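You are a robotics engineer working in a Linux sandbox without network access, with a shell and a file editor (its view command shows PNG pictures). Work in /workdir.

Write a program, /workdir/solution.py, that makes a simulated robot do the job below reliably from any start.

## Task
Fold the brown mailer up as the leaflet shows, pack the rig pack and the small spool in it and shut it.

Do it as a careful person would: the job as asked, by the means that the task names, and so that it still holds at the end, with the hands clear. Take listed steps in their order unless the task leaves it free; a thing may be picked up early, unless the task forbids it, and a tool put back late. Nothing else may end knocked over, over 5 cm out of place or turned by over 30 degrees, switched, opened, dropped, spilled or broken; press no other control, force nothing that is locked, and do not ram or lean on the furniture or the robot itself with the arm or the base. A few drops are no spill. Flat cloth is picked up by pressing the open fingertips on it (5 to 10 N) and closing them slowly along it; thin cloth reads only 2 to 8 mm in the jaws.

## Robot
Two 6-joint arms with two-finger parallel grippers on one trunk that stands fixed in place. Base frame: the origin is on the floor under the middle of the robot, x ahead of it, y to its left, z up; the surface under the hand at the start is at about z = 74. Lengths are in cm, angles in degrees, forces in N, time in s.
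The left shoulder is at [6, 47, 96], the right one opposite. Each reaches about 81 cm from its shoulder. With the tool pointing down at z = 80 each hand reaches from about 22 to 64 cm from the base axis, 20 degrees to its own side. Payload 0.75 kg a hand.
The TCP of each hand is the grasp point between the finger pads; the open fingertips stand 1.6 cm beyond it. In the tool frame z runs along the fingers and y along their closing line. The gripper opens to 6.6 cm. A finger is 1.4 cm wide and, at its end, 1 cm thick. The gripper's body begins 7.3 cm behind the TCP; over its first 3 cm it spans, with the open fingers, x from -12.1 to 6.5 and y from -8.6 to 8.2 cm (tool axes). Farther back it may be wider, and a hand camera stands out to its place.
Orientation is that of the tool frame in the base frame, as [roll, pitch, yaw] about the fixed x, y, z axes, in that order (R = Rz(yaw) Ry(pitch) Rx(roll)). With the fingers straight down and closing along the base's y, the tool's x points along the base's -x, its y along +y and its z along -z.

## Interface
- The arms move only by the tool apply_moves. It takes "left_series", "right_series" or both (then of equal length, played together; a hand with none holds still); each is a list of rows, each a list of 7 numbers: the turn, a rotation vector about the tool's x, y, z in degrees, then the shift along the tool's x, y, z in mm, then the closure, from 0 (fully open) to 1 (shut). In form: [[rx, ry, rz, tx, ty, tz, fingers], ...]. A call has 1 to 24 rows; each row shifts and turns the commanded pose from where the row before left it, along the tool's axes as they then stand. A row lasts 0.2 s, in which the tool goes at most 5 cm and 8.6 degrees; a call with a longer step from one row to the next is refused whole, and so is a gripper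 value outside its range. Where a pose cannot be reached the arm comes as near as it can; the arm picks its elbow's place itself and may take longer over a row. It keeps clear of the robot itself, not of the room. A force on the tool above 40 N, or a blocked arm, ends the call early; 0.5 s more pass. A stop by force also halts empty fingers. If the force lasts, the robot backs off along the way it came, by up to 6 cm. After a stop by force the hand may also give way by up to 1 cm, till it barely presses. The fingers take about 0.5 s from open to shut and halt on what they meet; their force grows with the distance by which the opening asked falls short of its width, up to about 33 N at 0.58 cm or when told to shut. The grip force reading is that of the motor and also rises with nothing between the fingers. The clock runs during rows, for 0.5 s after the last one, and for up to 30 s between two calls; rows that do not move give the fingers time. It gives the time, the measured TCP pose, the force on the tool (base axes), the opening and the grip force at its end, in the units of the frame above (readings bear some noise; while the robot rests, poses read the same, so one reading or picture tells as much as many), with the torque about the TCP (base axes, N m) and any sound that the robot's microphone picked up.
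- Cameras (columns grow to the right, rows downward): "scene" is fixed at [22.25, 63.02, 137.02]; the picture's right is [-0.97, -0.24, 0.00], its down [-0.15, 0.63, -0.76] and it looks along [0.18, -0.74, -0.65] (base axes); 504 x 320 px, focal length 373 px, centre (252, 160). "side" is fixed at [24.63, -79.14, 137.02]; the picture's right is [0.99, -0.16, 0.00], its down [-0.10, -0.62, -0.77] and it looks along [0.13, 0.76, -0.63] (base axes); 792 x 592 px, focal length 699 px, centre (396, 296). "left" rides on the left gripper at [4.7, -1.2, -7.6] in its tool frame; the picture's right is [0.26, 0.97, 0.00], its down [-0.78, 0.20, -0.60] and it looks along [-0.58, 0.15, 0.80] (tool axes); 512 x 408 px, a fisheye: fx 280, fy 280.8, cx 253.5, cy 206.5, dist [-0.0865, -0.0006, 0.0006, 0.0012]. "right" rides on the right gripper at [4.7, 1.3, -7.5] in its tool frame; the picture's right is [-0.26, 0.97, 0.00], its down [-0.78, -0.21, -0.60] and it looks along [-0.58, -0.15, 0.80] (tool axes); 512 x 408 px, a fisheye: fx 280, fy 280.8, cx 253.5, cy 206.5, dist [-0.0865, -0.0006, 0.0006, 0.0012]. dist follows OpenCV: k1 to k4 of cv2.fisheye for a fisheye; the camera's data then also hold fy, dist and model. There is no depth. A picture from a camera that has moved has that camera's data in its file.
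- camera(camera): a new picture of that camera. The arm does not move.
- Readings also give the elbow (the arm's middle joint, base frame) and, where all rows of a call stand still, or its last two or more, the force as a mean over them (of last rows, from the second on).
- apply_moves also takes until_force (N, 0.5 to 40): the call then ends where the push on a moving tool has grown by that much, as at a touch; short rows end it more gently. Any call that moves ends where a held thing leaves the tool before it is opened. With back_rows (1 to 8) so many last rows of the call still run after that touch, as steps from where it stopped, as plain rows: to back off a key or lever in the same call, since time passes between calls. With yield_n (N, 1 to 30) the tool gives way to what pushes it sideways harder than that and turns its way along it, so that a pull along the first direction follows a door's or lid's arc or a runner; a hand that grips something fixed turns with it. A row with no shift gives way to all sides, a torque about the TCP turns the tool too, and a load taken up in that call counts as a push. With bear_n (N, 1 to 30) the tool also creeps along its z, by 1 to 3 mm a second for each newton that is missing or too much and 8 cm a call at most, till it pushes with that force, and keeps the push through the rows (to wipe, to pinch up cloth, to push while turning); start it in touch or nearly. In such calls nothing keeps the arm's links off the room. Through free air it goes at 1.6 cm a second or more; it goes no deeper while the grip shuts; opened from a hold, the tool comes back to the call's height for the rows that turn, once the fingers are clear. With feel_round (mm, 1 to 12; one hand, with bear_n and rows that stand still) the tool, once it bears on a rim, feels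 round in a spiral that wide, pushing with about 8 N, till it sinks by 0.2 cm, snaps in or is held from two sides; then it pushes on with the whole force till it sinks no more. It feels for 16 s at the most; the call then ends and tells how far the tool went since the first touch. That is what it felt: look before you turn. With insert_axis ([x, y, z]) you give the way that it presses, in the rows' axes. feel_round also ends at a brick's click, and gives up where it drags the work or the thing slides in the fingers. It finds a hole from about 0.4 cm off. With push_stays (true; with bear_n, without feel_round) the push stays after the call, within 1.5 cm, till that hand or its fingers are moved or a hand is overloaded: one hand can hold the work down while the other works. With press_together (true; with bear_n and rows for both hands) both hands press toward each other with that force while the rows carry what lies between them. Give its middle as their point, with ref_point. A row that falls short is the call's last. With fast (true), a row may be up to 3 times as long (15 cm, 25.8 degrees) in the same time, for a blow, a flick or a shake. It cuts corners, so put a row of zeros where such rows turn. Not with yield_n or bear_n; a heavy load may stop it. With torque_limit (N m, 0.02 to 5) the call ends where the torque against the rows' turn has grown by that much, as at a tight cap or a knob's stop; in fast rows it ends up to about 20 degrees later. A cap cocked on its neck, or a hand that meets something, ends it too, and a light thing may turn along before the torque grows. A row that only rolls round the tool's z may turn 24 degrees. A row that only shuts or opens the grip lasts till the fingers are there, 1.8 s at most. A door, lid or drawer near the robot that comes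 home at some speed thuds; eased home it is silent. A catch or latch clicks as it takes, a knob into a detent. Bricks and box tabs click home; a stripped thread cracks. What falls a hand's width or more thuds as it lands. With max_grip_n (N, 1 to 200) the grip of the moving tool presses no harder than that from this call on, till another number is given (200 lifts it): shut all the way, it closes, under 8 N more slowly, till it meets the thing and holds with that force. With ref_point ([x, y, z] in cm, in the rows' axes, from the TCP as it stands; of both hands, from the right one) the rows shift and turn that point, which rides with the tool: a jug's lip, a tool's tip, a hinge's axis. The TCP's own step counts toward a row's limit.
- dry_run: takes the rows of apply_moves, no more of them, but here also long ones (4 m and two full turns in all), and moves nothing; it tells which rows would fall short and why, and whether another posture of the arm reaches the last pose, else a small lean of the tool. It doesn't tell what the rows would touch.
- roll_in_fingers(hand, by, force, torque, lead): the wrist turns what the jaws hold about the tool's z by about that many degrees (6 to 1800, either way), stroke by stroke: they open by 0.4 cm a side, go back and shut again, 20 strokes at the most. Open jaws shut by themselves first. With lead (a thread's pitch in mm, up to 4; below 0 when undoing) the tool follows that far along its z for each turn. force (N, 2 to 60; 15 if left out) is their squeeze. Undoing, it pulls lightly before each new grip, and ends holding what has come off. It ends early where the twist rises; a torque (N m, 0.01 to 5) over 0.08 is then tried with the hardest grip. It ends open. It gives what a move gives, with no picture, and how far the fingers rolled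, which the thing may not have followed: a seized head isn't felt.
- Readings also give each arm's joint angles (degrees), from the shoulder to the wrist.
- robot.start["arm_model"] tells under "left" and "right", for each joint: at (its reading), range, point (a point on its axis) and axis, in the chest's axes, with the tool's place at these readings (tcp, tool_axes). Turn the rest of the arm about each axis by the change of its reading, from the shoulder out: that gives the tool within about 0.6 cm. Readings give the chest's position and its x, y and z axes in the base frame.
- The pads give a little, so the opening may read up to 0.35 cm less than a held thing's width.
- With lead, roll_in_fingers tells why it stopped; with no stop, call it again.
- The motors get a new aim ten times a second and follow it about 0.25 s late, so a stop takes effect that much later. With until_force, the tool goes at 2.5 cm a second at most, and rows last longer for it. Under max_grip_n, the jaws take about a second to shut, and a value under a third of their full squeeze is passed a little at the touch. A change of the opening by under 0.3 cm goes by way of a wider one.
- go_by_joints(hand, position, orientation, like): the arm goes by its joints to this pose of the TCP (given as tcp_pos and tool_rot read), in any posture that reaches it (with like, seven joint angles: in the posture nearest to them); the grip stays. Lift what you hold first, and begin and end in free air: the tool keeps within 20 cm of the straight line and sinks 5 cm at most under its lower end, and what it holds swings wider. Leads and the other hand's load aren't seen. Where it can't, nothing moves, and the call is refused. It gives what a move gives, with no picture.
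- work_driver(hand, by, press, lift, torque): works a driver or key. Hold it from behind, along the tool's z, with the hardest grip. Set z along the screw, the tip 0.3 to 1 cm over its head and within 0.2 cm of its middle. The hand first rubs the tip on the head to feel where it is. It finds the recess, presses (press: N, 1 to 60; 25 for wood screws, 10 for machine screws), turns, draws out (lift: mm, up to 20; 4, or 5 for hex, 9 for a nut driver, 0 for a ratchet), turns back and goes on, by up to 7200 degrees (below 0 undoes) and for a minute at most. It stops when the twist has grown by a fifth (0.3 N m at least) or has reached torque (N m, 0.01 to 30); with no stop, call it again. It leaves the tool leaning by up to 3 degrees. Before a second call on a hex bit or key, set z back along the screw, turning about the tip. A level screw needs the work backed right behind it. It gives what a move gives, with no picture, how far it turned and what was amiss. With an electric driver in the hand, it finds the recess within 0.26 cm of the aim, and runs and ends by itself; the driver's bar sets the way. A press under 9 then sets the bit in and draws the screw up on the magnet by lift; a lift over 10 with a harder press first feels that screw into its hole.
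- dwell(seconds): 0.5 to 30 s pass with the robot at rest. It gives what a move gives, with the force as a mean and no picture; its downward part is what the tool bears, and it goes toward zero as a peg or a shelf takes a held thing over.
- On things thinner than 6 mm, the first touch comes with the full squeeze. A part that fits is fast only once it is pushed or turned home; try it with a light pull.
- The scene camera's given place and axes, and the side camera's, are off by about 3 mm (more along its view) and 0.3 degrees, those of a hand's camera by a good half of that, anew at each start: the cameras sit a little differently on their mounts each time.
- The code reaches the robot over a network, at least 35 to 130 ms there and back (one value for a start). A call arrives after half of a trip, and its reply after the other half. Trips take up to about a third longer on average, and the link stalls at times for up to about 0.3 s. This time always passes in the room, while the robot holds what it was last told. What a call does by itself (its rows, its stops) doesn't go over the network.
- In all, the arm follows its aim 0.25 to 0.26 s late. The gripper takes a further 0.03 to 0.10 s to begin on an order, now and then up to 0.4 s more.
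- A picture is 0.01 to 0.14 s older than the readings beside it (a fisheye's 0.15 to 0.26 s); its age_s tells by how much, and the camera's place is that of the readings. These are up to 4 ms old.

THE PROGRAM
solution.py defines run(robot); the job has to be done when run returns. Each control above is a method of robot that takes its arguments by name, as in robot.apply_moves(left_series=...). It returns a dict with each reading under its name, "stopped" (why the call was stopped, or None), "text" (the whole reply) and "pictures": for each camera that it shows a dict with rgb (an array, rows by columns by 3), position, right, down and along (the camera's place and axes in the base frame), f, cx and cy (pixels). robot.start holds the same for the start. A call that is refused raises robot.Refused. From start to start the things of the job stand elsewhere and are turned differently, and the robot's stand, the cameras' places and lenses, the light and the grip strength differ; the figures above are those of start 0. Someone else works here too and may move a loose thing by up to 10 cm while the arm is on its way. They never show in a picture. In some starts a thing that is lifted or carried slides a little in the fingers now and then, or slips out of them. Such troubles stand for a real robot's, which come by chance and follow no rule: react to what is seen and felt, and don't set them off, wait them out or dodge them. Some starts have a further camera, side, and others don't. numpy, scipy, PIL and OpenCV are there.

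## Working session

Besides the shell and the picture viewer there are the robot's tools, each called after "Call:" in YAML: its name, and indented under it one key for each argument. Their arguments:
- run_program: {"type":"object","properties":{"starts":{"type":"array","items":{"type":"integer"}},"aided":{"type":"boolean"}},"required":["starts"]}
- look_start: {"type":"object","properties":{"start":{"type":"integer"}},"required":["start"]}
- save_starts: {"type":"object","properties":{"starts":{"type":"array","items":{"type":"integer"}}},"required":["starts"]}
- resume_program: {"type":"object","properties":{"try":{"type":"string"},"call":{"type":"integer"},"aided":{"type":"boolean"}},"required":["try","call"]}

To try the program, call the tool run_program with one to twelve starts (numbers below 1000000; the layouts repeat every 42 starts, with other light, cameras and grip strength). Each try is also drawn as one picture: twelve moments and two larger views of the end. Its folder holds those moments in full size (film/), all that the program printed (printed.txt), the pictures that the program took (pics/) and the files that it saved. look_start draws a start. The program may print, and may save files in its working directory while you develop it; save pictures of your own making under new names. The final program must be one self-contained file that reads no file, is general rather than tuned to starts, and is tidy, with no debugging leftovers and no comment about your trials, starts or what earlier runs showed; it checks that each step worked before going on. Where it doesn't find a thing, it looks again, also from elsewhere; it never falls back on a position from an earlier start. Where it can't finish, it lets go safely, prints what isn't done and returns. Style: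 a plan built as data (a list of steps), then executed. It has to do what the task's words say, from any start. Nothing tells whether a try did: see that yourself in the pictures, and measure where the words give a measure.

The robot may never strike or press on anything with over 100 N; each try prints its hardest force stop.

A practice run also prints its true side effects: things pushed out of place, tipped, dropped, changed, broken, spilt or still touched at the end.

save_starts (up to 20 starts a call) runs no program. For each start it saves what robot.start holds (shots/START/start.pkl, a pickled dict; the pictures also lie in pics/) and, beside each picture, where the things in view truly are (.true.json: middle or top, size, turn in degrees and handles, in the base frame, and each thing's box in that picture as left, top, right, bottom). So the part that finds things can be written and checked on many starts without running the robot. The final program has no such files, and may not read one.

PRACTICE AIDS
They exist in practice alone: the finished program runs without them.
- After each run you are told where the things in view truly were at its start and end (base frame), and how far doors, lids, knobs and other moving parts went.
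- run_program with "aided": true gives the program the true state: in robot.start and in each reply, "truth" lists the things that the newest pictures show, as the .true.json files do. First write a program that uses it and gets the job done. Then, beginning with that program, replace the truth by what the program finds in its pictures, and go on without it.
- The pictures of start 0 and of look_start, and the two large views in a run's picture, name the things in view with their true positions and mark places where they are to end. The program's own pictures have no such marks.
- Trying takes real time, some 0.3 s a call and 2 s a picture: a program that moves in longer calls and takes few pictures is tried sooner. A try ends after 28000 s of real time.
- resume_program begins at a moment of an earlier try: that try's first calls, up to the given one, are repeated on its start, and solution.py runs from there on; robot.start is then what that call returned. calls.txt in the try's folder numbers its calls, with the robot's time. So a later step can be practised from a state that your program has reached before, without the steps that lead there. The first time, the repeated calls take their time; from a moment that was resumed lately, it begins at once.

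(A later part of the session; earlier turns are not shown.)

```bash
cd /workdir && wc -l parts/*.py && cat parts/7_plan.py && sed -n 1,200p parts/5_job.py
```

```text
   347 parts/1_base.py
   193 parts/2_model.py
   499 parts/3_eyes.py
   230 parts/4_moves.py
   655 parts/5_job.py
   137 parts/7_plan.py
  2061 total
# ---------------------------------------------------------------- the plan

@dataclass
class Step:
    """What to do, how to tell that it is done, and how often to try."""
    act: callable
    done: callable
    args: tuple = ()
    tries: int = 2
    needed: bool = True


@dataclass
class Stage:
    """Steps that are begun again from the first when one of them fails. The last one is the stage's aim."""
    name: str
    steps: list
    rounds: int = 3


def past(name, angle):
    return lambda job: (job.box[name] - angle) * np.sign(angle) >= 0


def either(*tests):
    return lambda job: any(test(job) for test in tests)


def holding(*names):
    return lambda job: any(map(job.holds, names))


def near(station, within):
    return lambda job: job.is_at(station, within)


def folded_in(ear):
    """The ear stands well in, a little less so after some tries, or the side flap already lies over it."""
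    return Step(Job.fold_ear, either(lambda job: job.box[ear] > 84 - 5 * max(job.attempt, 1), past('outer' + ear[-1], 30)),
                (ear,), 3)


def front_is_up(job):
    """High enough to be pushed over. Each stroke slides the blank away, which leaves the hand room to get in lower."""
    return job.box['front'] > (21 if not job.is_at(FOLDING, 4) else 32 if job.round else 27)


def made_fast(side):
    return [Step(Job.latch_again, lambda job: side in job.latched, (side,), 1, False),
            Step(Job.seat, lambda job: side in job.seated, (side,))]


TUCKED = past('lid', 62)
PLAN = [
    Stage('finding the blank', [Step(Job.survey, lambda job: job.table is not None, tries=4)], 1),
    Stage('raising an ear as a handle', [
        Step(Job.drag, near(FOLDING, 6), tries=6),
        Step(Job.ratchet, past('back_earL', 36), ('back_earL', 7.6), 6)]),
    Stage('folding the front wall up', [
        Step(Job.carry, near(FOLDING, 3)),
        Step(Job.ratchet, front_is_up, ('front', 3), 4, False),
        Step(Job.crease_front, past('front', 78), tries=1)], 6),
    Stage('folding the back wall up', [
        Step(Job.carry, near(FOLDING, 3)),
        Step(Job.raise_back, past('back', 55))]),
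    Stage('closing the left side', [
        Step(Job.raise_back, either(near(BOXING, 6), past('back_earL', 30)), tries=1, needed=False),
        Step(Job.hold_back, holding('back')),
        Step(Job.recline, past('lid', -38)),
        *map(folded_in, ('back_earL', 'front_earL', 'back_earL')),
        Step(Job.right_front, past('front', 84)),
        Step(Job.close_left, past('outerL', 82), tries=1),
        *made_fast('L')]),
    Stage('closing the right side', [
        Step(Job.tip_up, either(holding('wall'), past('outerR', 82))),
        *map(folded_in, ('back_earR', 'front_earR', 'back_earR')),
        Step(Job.close_right, past('outerR', 82), tries=1),
        *made_fast('R')]),
    *[Stage('packing the ' + item.name, [Step(Job.pack, lambda job, name=item.name: name in job.packed, (item,))], 4)
      for item in (PACK, SPOOL)],
    Stage('folding the wings and the tuck flap in and shutting the lid', [
        Step(Job.reopen, either(lambda job: job.box['wingL'] < 40, holding('lid', 'tuck', 'wing'), TUCKED)),
        Step(Job.hold_lid, either(holding('lid', 'tuck', 'wing'), TUCKED)),
        Step(Job.clasp_lid, either(holding('wing'), TUCKED), tries=1),
        Step(Job.fold_wing, either(past('wingL', 84), TUCKED), tries=3),
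        Step(Job.tuck_in, TUCKED, tries=1),
        Step(Job.press_lid, lambda job: job.pressed and job.box['lid'] > 85)], 5),
]


def recover(job, why):
    print(f'Trying again: {why}.')
    for arm in sorted((job.left, job.right), key=lambda arm: arm in job.grips):
        try:
            job.back_off(arm)
        except (Stuck, job.rig.robot.Refused):
            job.grips.pop(arm, None)
    try:
        job.find_again()
    except (Stuck, job.rig.robot.Refused) as why:
        print(f'Still {why}.')


def take(job, step):
    """Try a step till it is done."""
    for job.attempt in range(step.tries):
        if step.done(job):
            break
        held = bool(job.grips)
        try:
            step.act(job, *step.args)
        except (Stuck, job.rig.robot.Refused) as why:
            recover(job, why)
            if held:
                return False
    return step.done(job) or not step.needed


def complete(job, stage):
    for job.round in range(stage.rounds):
        if stage.steps[-1].done(job) or all(take(job, step) for step in stage.steps):
            return True
    return False


def run(robot):
    job = Job(robot)
    for index, stage in enumerate(PLAN):
        if not complete(job, stage):
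            print('Not done: ' + ', '.join(later.name for later in PLAN[index:]) + '.')
            break
    for arm in sorted((job.left, job.right), key=lambda arm: arm in job.grips):
        for _ in range(2):
            try:
                job.park(arm)
            except (Stuck, robot.Refused) as why:
                recover(job, why)
# ---------------------------------------------------------------- the moves, as ways

SPINS = range(0, 360, 30)


def straddle_ways(box, name, along, spin, lean, top, tilt, press=19, width=None):
    """Raise a flat panel a little: one finger presses beside its hinge, the other
    squeezes its edge, and the hand tips over about the first one."""
    hinge, azimuth, size = ((along, -5.15), 90, 5.8) if name == 'front' else ((-8.5, along), 0, 4.8)
    reach = size * cosd(box[name]) + CARD / 2 * sind(box[name])
    inset = np.clip(6.15 - reach, .45, .5 + max(box[name], 0) / 25)
    span, tight = min(OPEN, reach + inset + .9), reach + inset - .3
    inward, foot = box.R @ heading(azimuth), box.at(*hinge, 0)

    def at(angle, apart, force, gap, up=0, rows=1):
        across = inward * cosd(angle) - EZ * sind(angle)
        if angle >= 0:
            p = foot + (inset + .85) * inward + CARD * EZ - (apart / 2 + .85) * across
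        else:
            p = foot + inset * inward + max(CARD, (apart + .85) * sind(-angle)) * EZ - apart / 2 * across
        return Way(p + (up + .67 * abs(sind(lean))) * EZ, box.tool(azimuth, angle, azimuth + spin, lean), gap,
                   -force * EZ, rows)
    width, gap = width or tight, tight - 1.1
    last = width - .012 * top
    return ([at(tilt - .5, span, 0, span, 1.5 + size * sind(box[name])), at(tilt - .5, span, 0, span, .6),
             at(tilt, span, press, span, rows=3)], [at(tilt, tight, press, gap, rows=2)],
            [at(angle, width - .012 * angle, press, gap) for angle in np.arange(1, top + 1, 5.)],
            [at(top, last, 0, gap, .3, 2), at(top - 5, last, 0, OPEN, 1), at(0, OPEN, 0, OPEN, 1.5), at(0, OPEN, 0, OPEN, 6)])


def pinch_ways(box, first, name, at, depth, azimuth, sign, slack):
    """Fork a panel, some way in from its edge, and shut on it so that it turns to the first state."""
    p, R = first.pinch(name, at, azimuth, sign)
    edge, up, shut = at + depth * heading(azimuth)[:2], first.panel(name)[0][:, 2], []
    for state in [box] + box.toward(first):
        gap = depth * abs(np.tan(np.radians(first[name] - state[name])))
        shut.append(Way(p + state.on(name, *edge) - first.on(name, *edge) + up * gap / 2, R, gap + CARD, box=state))
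    p, gap = shut[0].p, min(shut[0].gap + 2 * slack, OPEN)
    return ([Way(p - (depth + 2) * R[:, 2], R, gap), Way(p, touch=1)],
            [replace(shut[0], rows=2)] + shut[1:] + [Way(gap=0, rows=2)])


def push_ways(box, name, point, top, rest, axes, shun=()):
    """The shut fingertips push a panel over to the angle top and let it come back."""
    def at(angle, off=0):
        state, R = box.folded(**{name: angle}), axes(angle)
        p = touching(state, name, point, R, off)
        return Way(np.r_[p[:2], max(p[2], TABLE + lowest(R) + .3)], R, 0, box=state, shun=shun)
    first, last = at(box[name], 1.2), at(rest, 1)
    return ([replace(first, p=first.p - 6 * first.R[:, 2]), first] + [at(a) for a in np.linspace(box[name], top, 14)],
            [at(a) for a in np.linspace(top, rest + 8, 6)] + [last, replace(last, p=last.p - 6 * last.R[:, 2])])


def front_ways(box, along, under, spin, aside, top, rest):
    """The shut fingertips push the front wall over from behind its upper edge, hard near the end."""
    def at(angle, off=0):
        state, tilt = box.folded(front=angle), np.interp(angle, (40, 80), (under, 10))
        R, depth = turn(-aside * box.R[:, 1]) @ box.tool(270, tilt, spin), np.interp(angle, (25, 45), (1, 1.4))
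        p = behind(state.on('front', along, -10.95, -CARD / 2), box.R[:, 1], EZ, max(angle, 77 - tilt), depth, R, 0, off)
        push = unit(state.panel('front')[0][:, 2] - EZ) * np.interp(angle, (132, 150), (0, 20))
        return Way(np.r_[p[:2], max(p[2], TABLE + lowest(R) + .1)], R, 0, push, box=state)
    sweep = lambda a, b, step: [at(angle) for angle in np.linspace(a, b, int(abs(b - a) / step) + 2)]
    first, last = at(box['front'], 1.3), at(rest, 1)
    return ([replace(first, p=first.p + 5 * EZ), first] + sweep(box['front'], top, 8),
            sweep(top, rest + 4, 10) + [last, replace(last, p=last.p + 6 * EZ)])


def recline_ways(box, azimuth, spin, top):
    """The shut fingertips bend the lid back by the end of the tuck flap."""
    def at(angle, off=0):
        state, R = box.folded(lid=angle), box.tool(azimuth, 20, spin)
        edge = state.on('tuck', -2, 26.2, CARD / 2)
        return Way(behind(edge, box.R[:, 1], EZ, 180 - box['back'] - angle, 2.6, R, 0, off), R, 0, box=state)
    first, last = at(box['lid'], 2), at(.45 * top, 1.5)
    return ([replace(first, p=first.p + 4 * EZ), first] + [at(a) for a in np.linspace(box['lid'], top, 9)],
            [at(a) for a in np.linspace(top, top / 2, 4)] + [last, replace(last, p=last.p + 4 * EZ)])


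def astride(box, side, along, spin, lean, thickness=1., height=1.):
    """The hand's pose with a finger on either side of a side wall."""
    return box.at(SIDE[side] * (8.98 - thickness / 2), along, height), box.tool(0, 0, spin, lean)


def side_angles(side, outer=0, top=0, inner=0):
    return {'outer' + side: outer, 'top' + side: top, 'inner' + side: inner}


def side_outcomes(side):
    """A side that is latched, one that has sprung half open, and a flap that got away."""
    return [{**side_angles(side, *flap), 'front_ear' + side: ears, 'back_ear' + side: ears} for *flap, ears in
            ((90, 79, 100, 90), (51, 54, 62, 82), (51, 37, 67, 82), (30, 15, 15, 82), (10, 3, 3, 82))]


def side_ways(side, along, spin, lean, raised, level, under):
    """One finger scoops the side flap up and rolls it over; the other stays outside the wall.
    The mailer goes from raised to level meanwhile; the finger comes in below the angle under.
    A flap that has sprung half open is first set upright by the outer finger."""
    sign = SIDE[side]
    outer, top, inner = (raised[name] for name in side_angles(side))
    keys = np.array([[under, top, inner, 42, 0], [25, top + 3, inner + 3, 36, 0], [50, top + 8, inner + 8, 20, 0],
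                     [85, top + 18, inner + 18, 12, 2.5], [90, 45, 45, 12, 5.6], [90, 55, 55, 9, 5.2], [90, 68, 67, 3, 4]])
    sprung = outer > 30
    if sprung:
        keys[:5] = np.linspace([outer - 12, top, inner, 38, 6.4], [90, top, inner, 30, 6.4], 5)
    states, ways = [raised] * 5 + raised.toward(level, count=8) + [level] * 12, []
    for t, box in zip(np.arange(25) / 4, states):
        *angles, tilt, gap = (np.interp(t, range(7), column) for column in keys.T)
        state, tilt = box.folded(**side_angles(side, *angles)), tilt + box['tip']
        R = box.tool(90 - 90 * sign, tilt, spin, lean * np.clip(t - 1.4, 0, 1))
        edge = state.on('inner' + side, sign * 20.95, along, -CARD / 2)
        p = behind(edge, -sign * box.R[:, 0], box.R[:, 2], max(sum(angles), 80 - tilt), 1.7, R, gap + 1e-6)
        if sprung and t <= 4:
            p = state.on('outer' + side, sign * 13.1, along, -CARD / 2) + gap / 2 * R[:, 1] * np.sign(R[2, 1])
        if not (sprung and 4 < t < 5):
            ways.append(Way(np.r_[p[:2], max(p[2], TABLE + .9)], R, gap, step=9, box=state))
    outside = replace(ways[0], p=ways[0].p + 3.5 * sign * raised.R[:, 0], step=3)
    return ([replace(outside, p=outside.p + 5 * EZ), outside, ways[0]], ways[1:17],
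            ways[17:] + [Way(*astride(level, side, along, spin, lean, 3.8), 3.8, rows=3, box=ways[-1].box)])


def held_middle(R):
    """From the fingertips to the middle of an item that they hold."""
    return (THICK / 2 - lowest(R) - .6) * R[:, 2] / R[2, 2]


def pack_ways(box, item, place, slot, gate, grasp, spin, lean):
    """Pick an item up from above, take it round the lid and lay it in the mailer with the jaws across its width."""
    R0 = hand_axes(0, 0, grasp, lean)
    swing = wrap(box.pose[2] + spin - grasp)
    R1 = turn(EZ * swing) @ R0
    p0, p1 = place[:3] - held_middle(R0), box.at(slot, 0, CARD + .9 + THICK / 2) - held_middle(R1)
    lifted, above = p0 + 3.5 * EZ, p1 + 7.4 * (EZ - .5 * R1[:, 2]) / (1 - .5 * R1[2, 2])
    gate = np.r_[box.at(gate, -1, 0)[:2], above[2]]
    held, brushed = partial(Way, gap=item.width, touch=-1), box.folded(lid=box['lid'] - 10)
    return ([Way(p0 - 8 * R0[:, 2], R0, OPEN), Way(p0, step=1.5)],
            [held(lifted, step=1.5)] + [held(lifted + (gate - lifted) * [part, part, min(1, 2 * part)],
                                             turn(EZ * swing * part) @ R0) for part in np.arange(1, 7) / 6],
            [held((gate + above) / 2), held(above, rows=3), Way(p1, step=1.2, box=brushed, shun=('topL', 'topR'))],
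            [Way(gap=item.width + .35, rows=4, box=brushed), Way(p1 + (above - p1) / 4, step=1), Way(gap=4, rows=3), Way(above),
             Way(above + 5 * EZ, gap=OPEN)])


def clasp(box, name, point, R, slack=OPEN, off=0):
    """One finger touches a flap of the lid near a point; the other keeps some slack behind the lid."""
    normal = box.panel('lid')[0][:, 2]
    sign = np.sign(R[:, 1] @ normal)
    ahead, tip = sign * R[:, 1], touching(box, name, point, R, off, FINGER * [1, sign, 1])
    gap = min(OPEN, max((tip - box.on('lid', 0, 16, -CARD / 2)) @ normal, 0) / (ahead @ normal) + slack)
    return Way(tip - gap / 2 * ahead, R, gap, box=box)


def on_wing(box, side, slope, sign, angle, *more):
    """The hand comes along the lid from one side and clasps that wing, folded to an angle."""
    R = box.pinch('lid', (0, 0), 90 - SIDE[side] * (90 - slope), sign)[1]
    return clasp(box.folded(**{'wing' + side: angle}), 'wing' + side, (SIDE[side] * 11.5, 16.7), R, *more)


def wing_ways(box, side, slope, sign, top):
    """One finger brings a wing round, and the jaws squeeze it toward the lid. Then they let it go."""
    at, start = partial(on_wing, box, side, slope, sign), min(box['wing' + side], 110)
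    first, last = at(start, OPEN, 1.3), at(92, OPEN, .8)
    return ([replace(first, p=first.p - 3 * first.R[:, 2]), first] + [at(angle) for angle in np.linspace(start, 120, 12)] +
            [at(angle, slack) for angle, slack in zip(np.linspace(128, top, 6), (2, 1.2, .6, .3, 0, 0))],
            [replace(at(angle, slack), rows=2) for angle, slack in ((145, .5), (125, 1), (105, 1.5))] +
            [last, replace(last, p=last.p - 3 * last.R[:, 2])])


def shut_ways(box, spin, lean):
    """One finger curls the tuck flap over, and the jaws clamp the corner between it and the lid. They take the flap
    down behind the front wall. Then the front finger lets it go and the rear one presses the lid home."""
    def at(lid, tuck, tilt=-23, slack=OPEN, sink=0, off=0):
        way = clasp(box.folded(lid=lid, tuck=tuck), 'tuck', (-1.5, 24.85), box.tool(270, tilt, spin, lean), slack, off)
        return replace(way, p=way.p - sink * EZ)

    def pressing(lid, tilt, push):
        state, across = box.folded(lid=lid, tuck=100), box.R[:, 1] * cosd(tilt) + EZ * sind(tilt)
        p = state.on('lid', -1.5, 16.2, -.1) - OPEN / 2 * across + (.67 * abs(sind(lean)) - .4) * EZ
        return Way(p, box.tool(270, tilt, spin, lean), OPEN, -push * EZ, box=state)
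    lid = box['lid']
    first = at(lid, box['tuck'], off=1.5)
    keys = np.array([(lid, 108, -23, 0, .5), (lid + 6, 119, -10, -.1, .8), (37, 119, 4, -.2, .65), (51, 119, 18, -.3, .5),
                     (65, 119, 31, -.4, .4)])
    home = [pressing(*key) for key in ((67, 16, 0), (69, 4, 0), (72, -6, 0), (78, -6, 3), (84, -6, 8), (90, -6, 18))]
    return ([replace(first, p=first.p - 4 * first.R[:, 2]), first] + [at(lid, tuck) for tuck in np.linspace(box['tuck'], 100, 10)] +
            [at(lid, 104, slack=.8, sink=.3), at(*keys[0])],
            [at(*(np.interp(t, range(5), column) for column in keys.T)) for t in np.arange(1, 17) / 4], home,
            [replace(home[-1], p=home[-1].p + rise * EZ, push=NOTHING, rows=2) for rise in (1, 8)])


# ---------------------------------------------------------------- the steps

# Where the mailer is best worked on.
FOLDING, BOXING, TIPPED, CLOSING, SHUTTING = (36, 19, -82), (35, 17, -106), (32, 13, -90), (31, 9.5, -92), (33, 12.5, -90)
LEAN = 18       # of the lid, as it goes from the right hand to the left
# The opening, the downward push and the inward tilts with which a side wall's tab is worked into its slot.
ROCKING = [(0, 5, (8, 0, 8)), (.65, 3, (4, -2, 5)), (0, 12, (-5, 11)), (.85, 3, (4, -1, 4)), (0, 18, (-2, 14, 0, 14)),
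           (.5, 8, (-4, 8, -4, 8))]
SIGHTS = [((9, -4, 16), 0, 15, 180), ((8, -4, 9), 0, 40, 180), ((5, -6, 14), 50, 30, 150),
          ((12, -2, 11), -40, 30, 210), ((10, -5, 12), 20, 25, 230), ((12, -3, 15), 0, 35, 130)]
LOOKOUTS = [(38, -18, 96), (50, -8, 96), (32, 0, 98), (34, -34, 96)]
```

```bash
cd /workdir && grep -n "^    def \|^def \|^class " parts/*.py
```

```text
parts/1_base.py:27:class Stuck(Exception):
parts/1_base.py:33:def sind(angle):
parts/1_base.py:37:def cosd(angle):
parts/1_base.py:41:def wrap(angle):
parts/1_base.py:45:def length(v):
parts/1_base.py:49:def unit(v):
parts/1_base.py:53:def heading(azimuth):
parts/1_base.py:57:def turn(vector):
parts/1_base.py:68:def turn_of(R):
parts/1_base.py:72:def cross(a, b):
parts/1_base.py:76:def frame(z, y):
parts/1_base.py:80:def hand_axes(azimuth, tilt, spin, lean=0):
parts/1_base.py:97:def chain(hand, q):
parts/1_base.py:111:def tool_pose(hand, q):
parts/1_base.py:116:def flipped(q):
parts/1_base.py:121:def joints_for(hand, p, R, near=None):
parts/1_base.py:139:def leeway(postures):
parts/1_base.py:146:class Way:
parts/1_base.py:159:class Arm:
parts/1_base.py:163:    def __init__(self, name, reply):
parts/1_base.py:173:    def read(self, reply):
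parts/1_base.py:183:    def pose(self, q, errors=None):
parts/1_base.py:189:    def posture(self, p, R, near=None):
parts/1_base.py:194:    def higher(self, q, rise):
parts/1_base.py:204:    def filled(self, ways):
parts/1_base.py:211:    def path(self, ways, swing=6.):
parts/1_base.py:225:    def commands(self, path):
parts/1_base.py:243:    def learn(self, before):
parts/1_base.py:252:class Rig:
parts/1_base.py:255:    def __init__(self, robot):
parts/1_base.py:260:    def listen(self, reply):
parts/1_base.py:264:    def take(self, reply):
parts/1_base.py:269:    def picture(self, camera):
parts/1_base.py:272:    def wait(self, seconds):
parts/1_base.py:275:    def jump(self, arm, q):
parts/1_base.py:285:    def give_up(self, arms, why):
parts/1_base.py:290:    def play(self, paths, squeeze=200, free=False, sliding=False):
parts/1_base.py:321:    def rows(paths, commands):
parts/1_base.py:337:    def go(self, arm, *ways, **how):
parts/1_base.py:340:    def bear(self, arm, force):
parts/2_model.py:7:def mirrored(points):
parts/2_model.py:11:def blank():
parts/2_model.py:36:def borders():
parts/2_model.py:48:def beyond(flat, panels=slice(None)):
parts/2_model.py:54:def rest_after(angle):
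parts/2_model.py:59:class Box:
parts/2_model.py:63:    def __init__(self, pose, angles=()):
parts/2_model.py:71:    def __getitem__(self, name):
parts/2_model.py:74:    def at(self, x, y, z):
parts/2_model.py:77:    def folded(self, **angles):
parts/2_model.py:80:    def moved(self, pose):
parts/2_model.py:83:    def panel(self, name):
parts/2_model.py:92:    def on(self, name, x, y, z=0):
parts/2_model.py:97:    def frames(self):
parts/2_model.py:100:    def rim(self):
parts/2_model.py:105:    def tool(self, *args):
parts/2_model.py:108:    def pinch(self, name, at, azimuth, sign):
parts/2_model.py:113:    def distance(self, points, but=()):
parts/2_model.py:119:    def contains(self, point):
parts/2_model.py:122:    def apart(self, other):
parts/2_model.py:126:    def toward(self, *states, count=None):
parts/2_model.py:137:def skin(a, b, step):
parts/2_model.py:156:def hand_points(p, R, gap, without=-1):
parts/2_model.py:162:def forearm_points(arm, q):
parts/2_model.py:167:def off_stand(points):
parts/2_model.py:172:def lowest(R, gap=0):
parts/2_model.py:177:def touching(box, name, at, R, off=0, fingers=SHUT_FINGERS):
parts/2_model.py:184:def behind(edge, inward, up, slope, depth, R, gap=0, off=0):
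parts/3_eyes.py:6:def edge_samples(step=.6):
parts/3_eyes.py:22:def turns_with(panel, hinge):
parts/3_eyes.py:30:def robot_balls(arm):
parts/3_eyes.py:42:class Camera:
parts/3_eyes.py:46:    def __init__(self, picture, arm=None):
parts/3_eyes.py:56:    def radius(self, angle):
parts/3_eyes.py:61:    def pixels(self, points):
parts/3_eyes.py:66:    def rays_at(self, pixels):
parts/3_eyes.py:73:class Place:
parts/3_eyes.py:79:    def carried(self, R, shift):
parts/3_eyes.py:82:    def off(self, offset):
parts/3_eyes.py:86:    def offset_to(self, other):
parts/3_eyes.py:91:class View:
parts/3_eyes.py:94:    def __init__(self, picture, camera, arms):
parts/3_eyes.py:111:    def reckoned(self, errors):
parts/3_eyes.py:120:    def rays(self):
parts/3_eyes.py:123:    def landing(self, rays, z=TABLE):
parts/3_eyes.py:126:    def pixels(self, points):
parts/3_eyes.py:129:    def coarse_at(self, image, points, outside=0):
parts/3_eyes.py:133:    def note_table(self):
parts/3_eyes.py:145:    def tones(self, rgb):
parts/3_eyes.py:151:    def edges(self, box, reach):
parts/3_eyes.py:199:class Edges:
parts/3_eyes.py:209:    def tally(self):
parts/3_eyes.py:219:class Fit:
parts/3_eyes.py:228:    def good(self):
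parts/3_eyes.py:235:def changed(box, names, change):
parts/3_eyes.py:241:def slopes(box, names, panel, points):
parts/3_eyes.py:255:def fit(box, views, doubt, view_doubts, reaches):
parts/3_eyes.py:286:def search(box, views, span, swing, count=3):
parts/3_eyes.py:309:class Eyes:
parts/3_eyes.py:312:    def __init__(self, rig):
parts/3_eyes.py:317:    def view(self, name, picture=None):
parts/3_eyes.py:320:    def forget(self):
parts/3_eyes.py:326:    def settle(views):
parts/3_eyes.py:331:    def find_blank(views):
parts/3_eyes.py:337:    def sight(self, view, blank):
parts/3_eyes.py:351:    def calibrate(self, blank, cameras):
parts/3_eyes.py:372:    def best_of(states, views, doubt):
parts/3_eyes.py:381:    def track(self, states, views, doubt):
parts/3_eyes.py:390:class Table:
parts/3_eyes.py:394:    def __init__(self, views, blank):
parts/3_eyes.py:421:    def away(self, mask):
parts/3_eyes.py:424:    def opened(self, mask, width):
parts/3_eyes.py:427:    def at(self, grid, points):
parts/3_eyes.py:431:    def room(self, points, boards=2.7):
parts/3_eyes.py:437:    def room_to_lie(self, rim):
parts/3_eyes.py:447:class Item:
parts/3_eyes.py:455:    def corners(self, place):
parts/3_eyes.py:459:    def patches(self, view):
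parts/3_eyes.py:466:    def match(self, view, rays, level):
parts/3_eyes.py:487:    def spot(self, view, level=None):
parts/4_moves.py:3:def ranked(first, *others, cost=.2):
parts/4_moves.py:9:class Grip:
parts/4_moves.py:19:class Hands:
parts/4_moves.py:22:    def __init__(self, robot):
parts/4_moves.py:30:    def hand(self, side):
parts/4_moves.py:33:    def other(self, arm):
parts/4_moves.py:36:    def obstacle(self, arm):
parts/4_moves.py:39:    def room(self, arm, q, way, obstacle, but=()):
parts/4_moves.py:53:    def postures(arm, ways, flip):
parts/4_moves.py:62:    def choose(self, arm, plan, keys, but=(), enough=1.5):
parts/4_moves.py:81:    def approach(self, arm, plan, keys, but=(), enough=1.5):
parts/4_moves.py:88:    def begin(self, arm, plan, keys, but=(), enough=1.5):
parts/4_moves.py:99:    def travel(self, arm, q, gap=None):
parts/4_moves.py:127:    def hop(self, arm, q, splits=2):
parts/4_moves.py:138:    def park(self, arm):
parts/4_moves.py:144:    def holds(self, name):
parts/4_moves.py:147:    def lead(self, arm, *states, push=None, bearing=0):
parts/4_moves.py:153:    def present(self, arm, plan, keys, but, states):
parts/4_moves.py:171:    def let_go(self, arm):
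parts/4_moves.py:185:    def back_off(self, arm):
parts/4_moves.py:195:    def cameras_near(self):
parts/4_moves.py:199:    def maybe(self, *others, **ranges):
parts/4_moves.py:204:    def look(self):
parts/4_moves.py:212:    def observe(self, states, doubt):
parts/4_moves.py:219:    def station(self, ideal, *states):
parts/5_job.py:6:def straddle_ways(box, name, along, spin, lean, top, tilt, press=19, width=None):
parts/5_job.py:15:    def at(angle, apart, force, gap, up=0, rows=1):
parts/5_job.py:31:def pinch_ways(box, first, name, at, depth, azimuth, sign, slack):
parts/5_job.py:43:def push_ways(box, name, point, top, rest, axes, shun=()):
parts/5_job.py:45:    def at(angle, off=0):
parts/5_job.py:54:def front_ways(box, along, under, spin, aside, top, rest):
parts/5_job.py:56:    def at(angle, off=0):
parts/5_job.py:68:def recline_ways(box, azimuth, spin, top):
parts/5_job.py:70:    def at(angle, off=0):
parts/5_job.py:79:def astride(box, side, along, spin, lean, thickness=1., height=1.):
parts/5_job.py:84:def side_angles(side, outer=0, top=0, inner=0):
parts/5_job.py:88:def side_outcomes(side):
parts/5_job.py:94:def side_ways(side, along, spin, lean, raised, level, under):
parts/5_job.py:121:def held_middle(R):
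parts/5_job.py:126:def pack_ways(box, item, place, slot, gate, grasp, spin, lean):
parts/5_job.py:143:def clasp(box, name, point, R, slack=OPEN, off=0):
parts/5_job.py:152:def on_wing(box, side, slope, sign, angle, *more):
parts/5_job.py:158:def wing_ways(box, side, slope, sign, top):
parts/5_job.py:168:def shut_ways(box, spin, lean):
parts/5_job.py:171:    def at(lid, tuck, tilt=-23, slack=OPEN, sink=0, off=0):
parts/5_job.py:175:    def pressing(lid, tilt, push):
parts/5_job.py:203:class Job(Hands):
parts/5_job.py:204:    def __init__(self, robot):
parts/5_job.py:209:    def overview(self, x=35, y=8):
parts/5_job.py:214:    def find_again(self):
parts/5_job.py:221:    def survey(self):
parts/5_job.py:249:    def sighting(self, arm, place, azimuth, tilt, spin):
parts/5_job.py:260:    def is_at(self, ideal, within):
parts/5_job.py:263:    def drag(self):
parts/5_job.py:283:    def ratchet(self, name, along):
parts/5_job.py:299:    def pinch(self, arm, name, at, keys, route, first=0, slack=.9, but=(), push=None):
parts/5_job.py:319:    def carry(self):
parts/5_job.py:333:    def push(self, arm, name, plan, keys, seconds, rest, but=(), **also):
parts/5_job.py:344:    def crease_front(self):
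parts/5_job.py:360:    def raise_back(self):
parts/5_job.py:383:    def hold_back(self):
parts/5_job.py:389:    def recline(self):
parts/5_job.py:401:    def fold_ear(self, name):
parts/5_job.py:417:    def right_front(self):
parts/5_job.py:421:    def close_left(self):
parts/5_job.py:433:    def close_right(self):
parts/5_job.py:451:    def latch(self, arm, side, along, spin, lean):
parts/5_job.py:466:    def latch_again(self, side):
parts/5_job.py:471:    def seat(self, side):
parts/5_job.py:493:    def over_wall(self, arm, side, *states):
parts/5_job.py:505:    def tipped(self):
parts/5_job.py:511:    def tip_up(self):
parts/5_job.py:518:    def spot(self, item):
parts/5_job.py:524:    def find_item(self, item):
parts/5_job.py:533:    def pack(self, item):
parts/5_job.py:542:    def fetch(self, item, place):
parts/5_job.py:571:    def off_middle(self, item):
parts/5_job.py:578:    def hold_lid(self):
parts/5_job.py:588:    def reopen(self):
parts/5_job.py:605:    def clasp_lid(self):
parts/5_job.py:622:    def fold_wing(self):
parts/5_job.py:627:    def tuck_in(self):
parts/5_job.py:642:    def press_lid(self):
parts/7_plan.py:4:class Step:
parts/7_plan.py:14:class Stage:
parts/7_plan.py:21:def past(name, angle):
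parts/7_plan.py:25:def either(*tests):
parts/7_plan.py:29:def holding(*names):
parts/7_plan.py:33:def near(station, within):
parts/7_plan.py:37:def folded_in(ear):
parts/7_plan.py:43:def front_is_up(job):
parts/7_plan.py:48:def made_fast(side):
parts/7_plan.py:91:def recover(job, why):
parts/7_plan.py:104:def take(job, step):
parts/7_plan.py:119:def complete(job, stage):
parts/7_plan.py:126:def run(robot):
```

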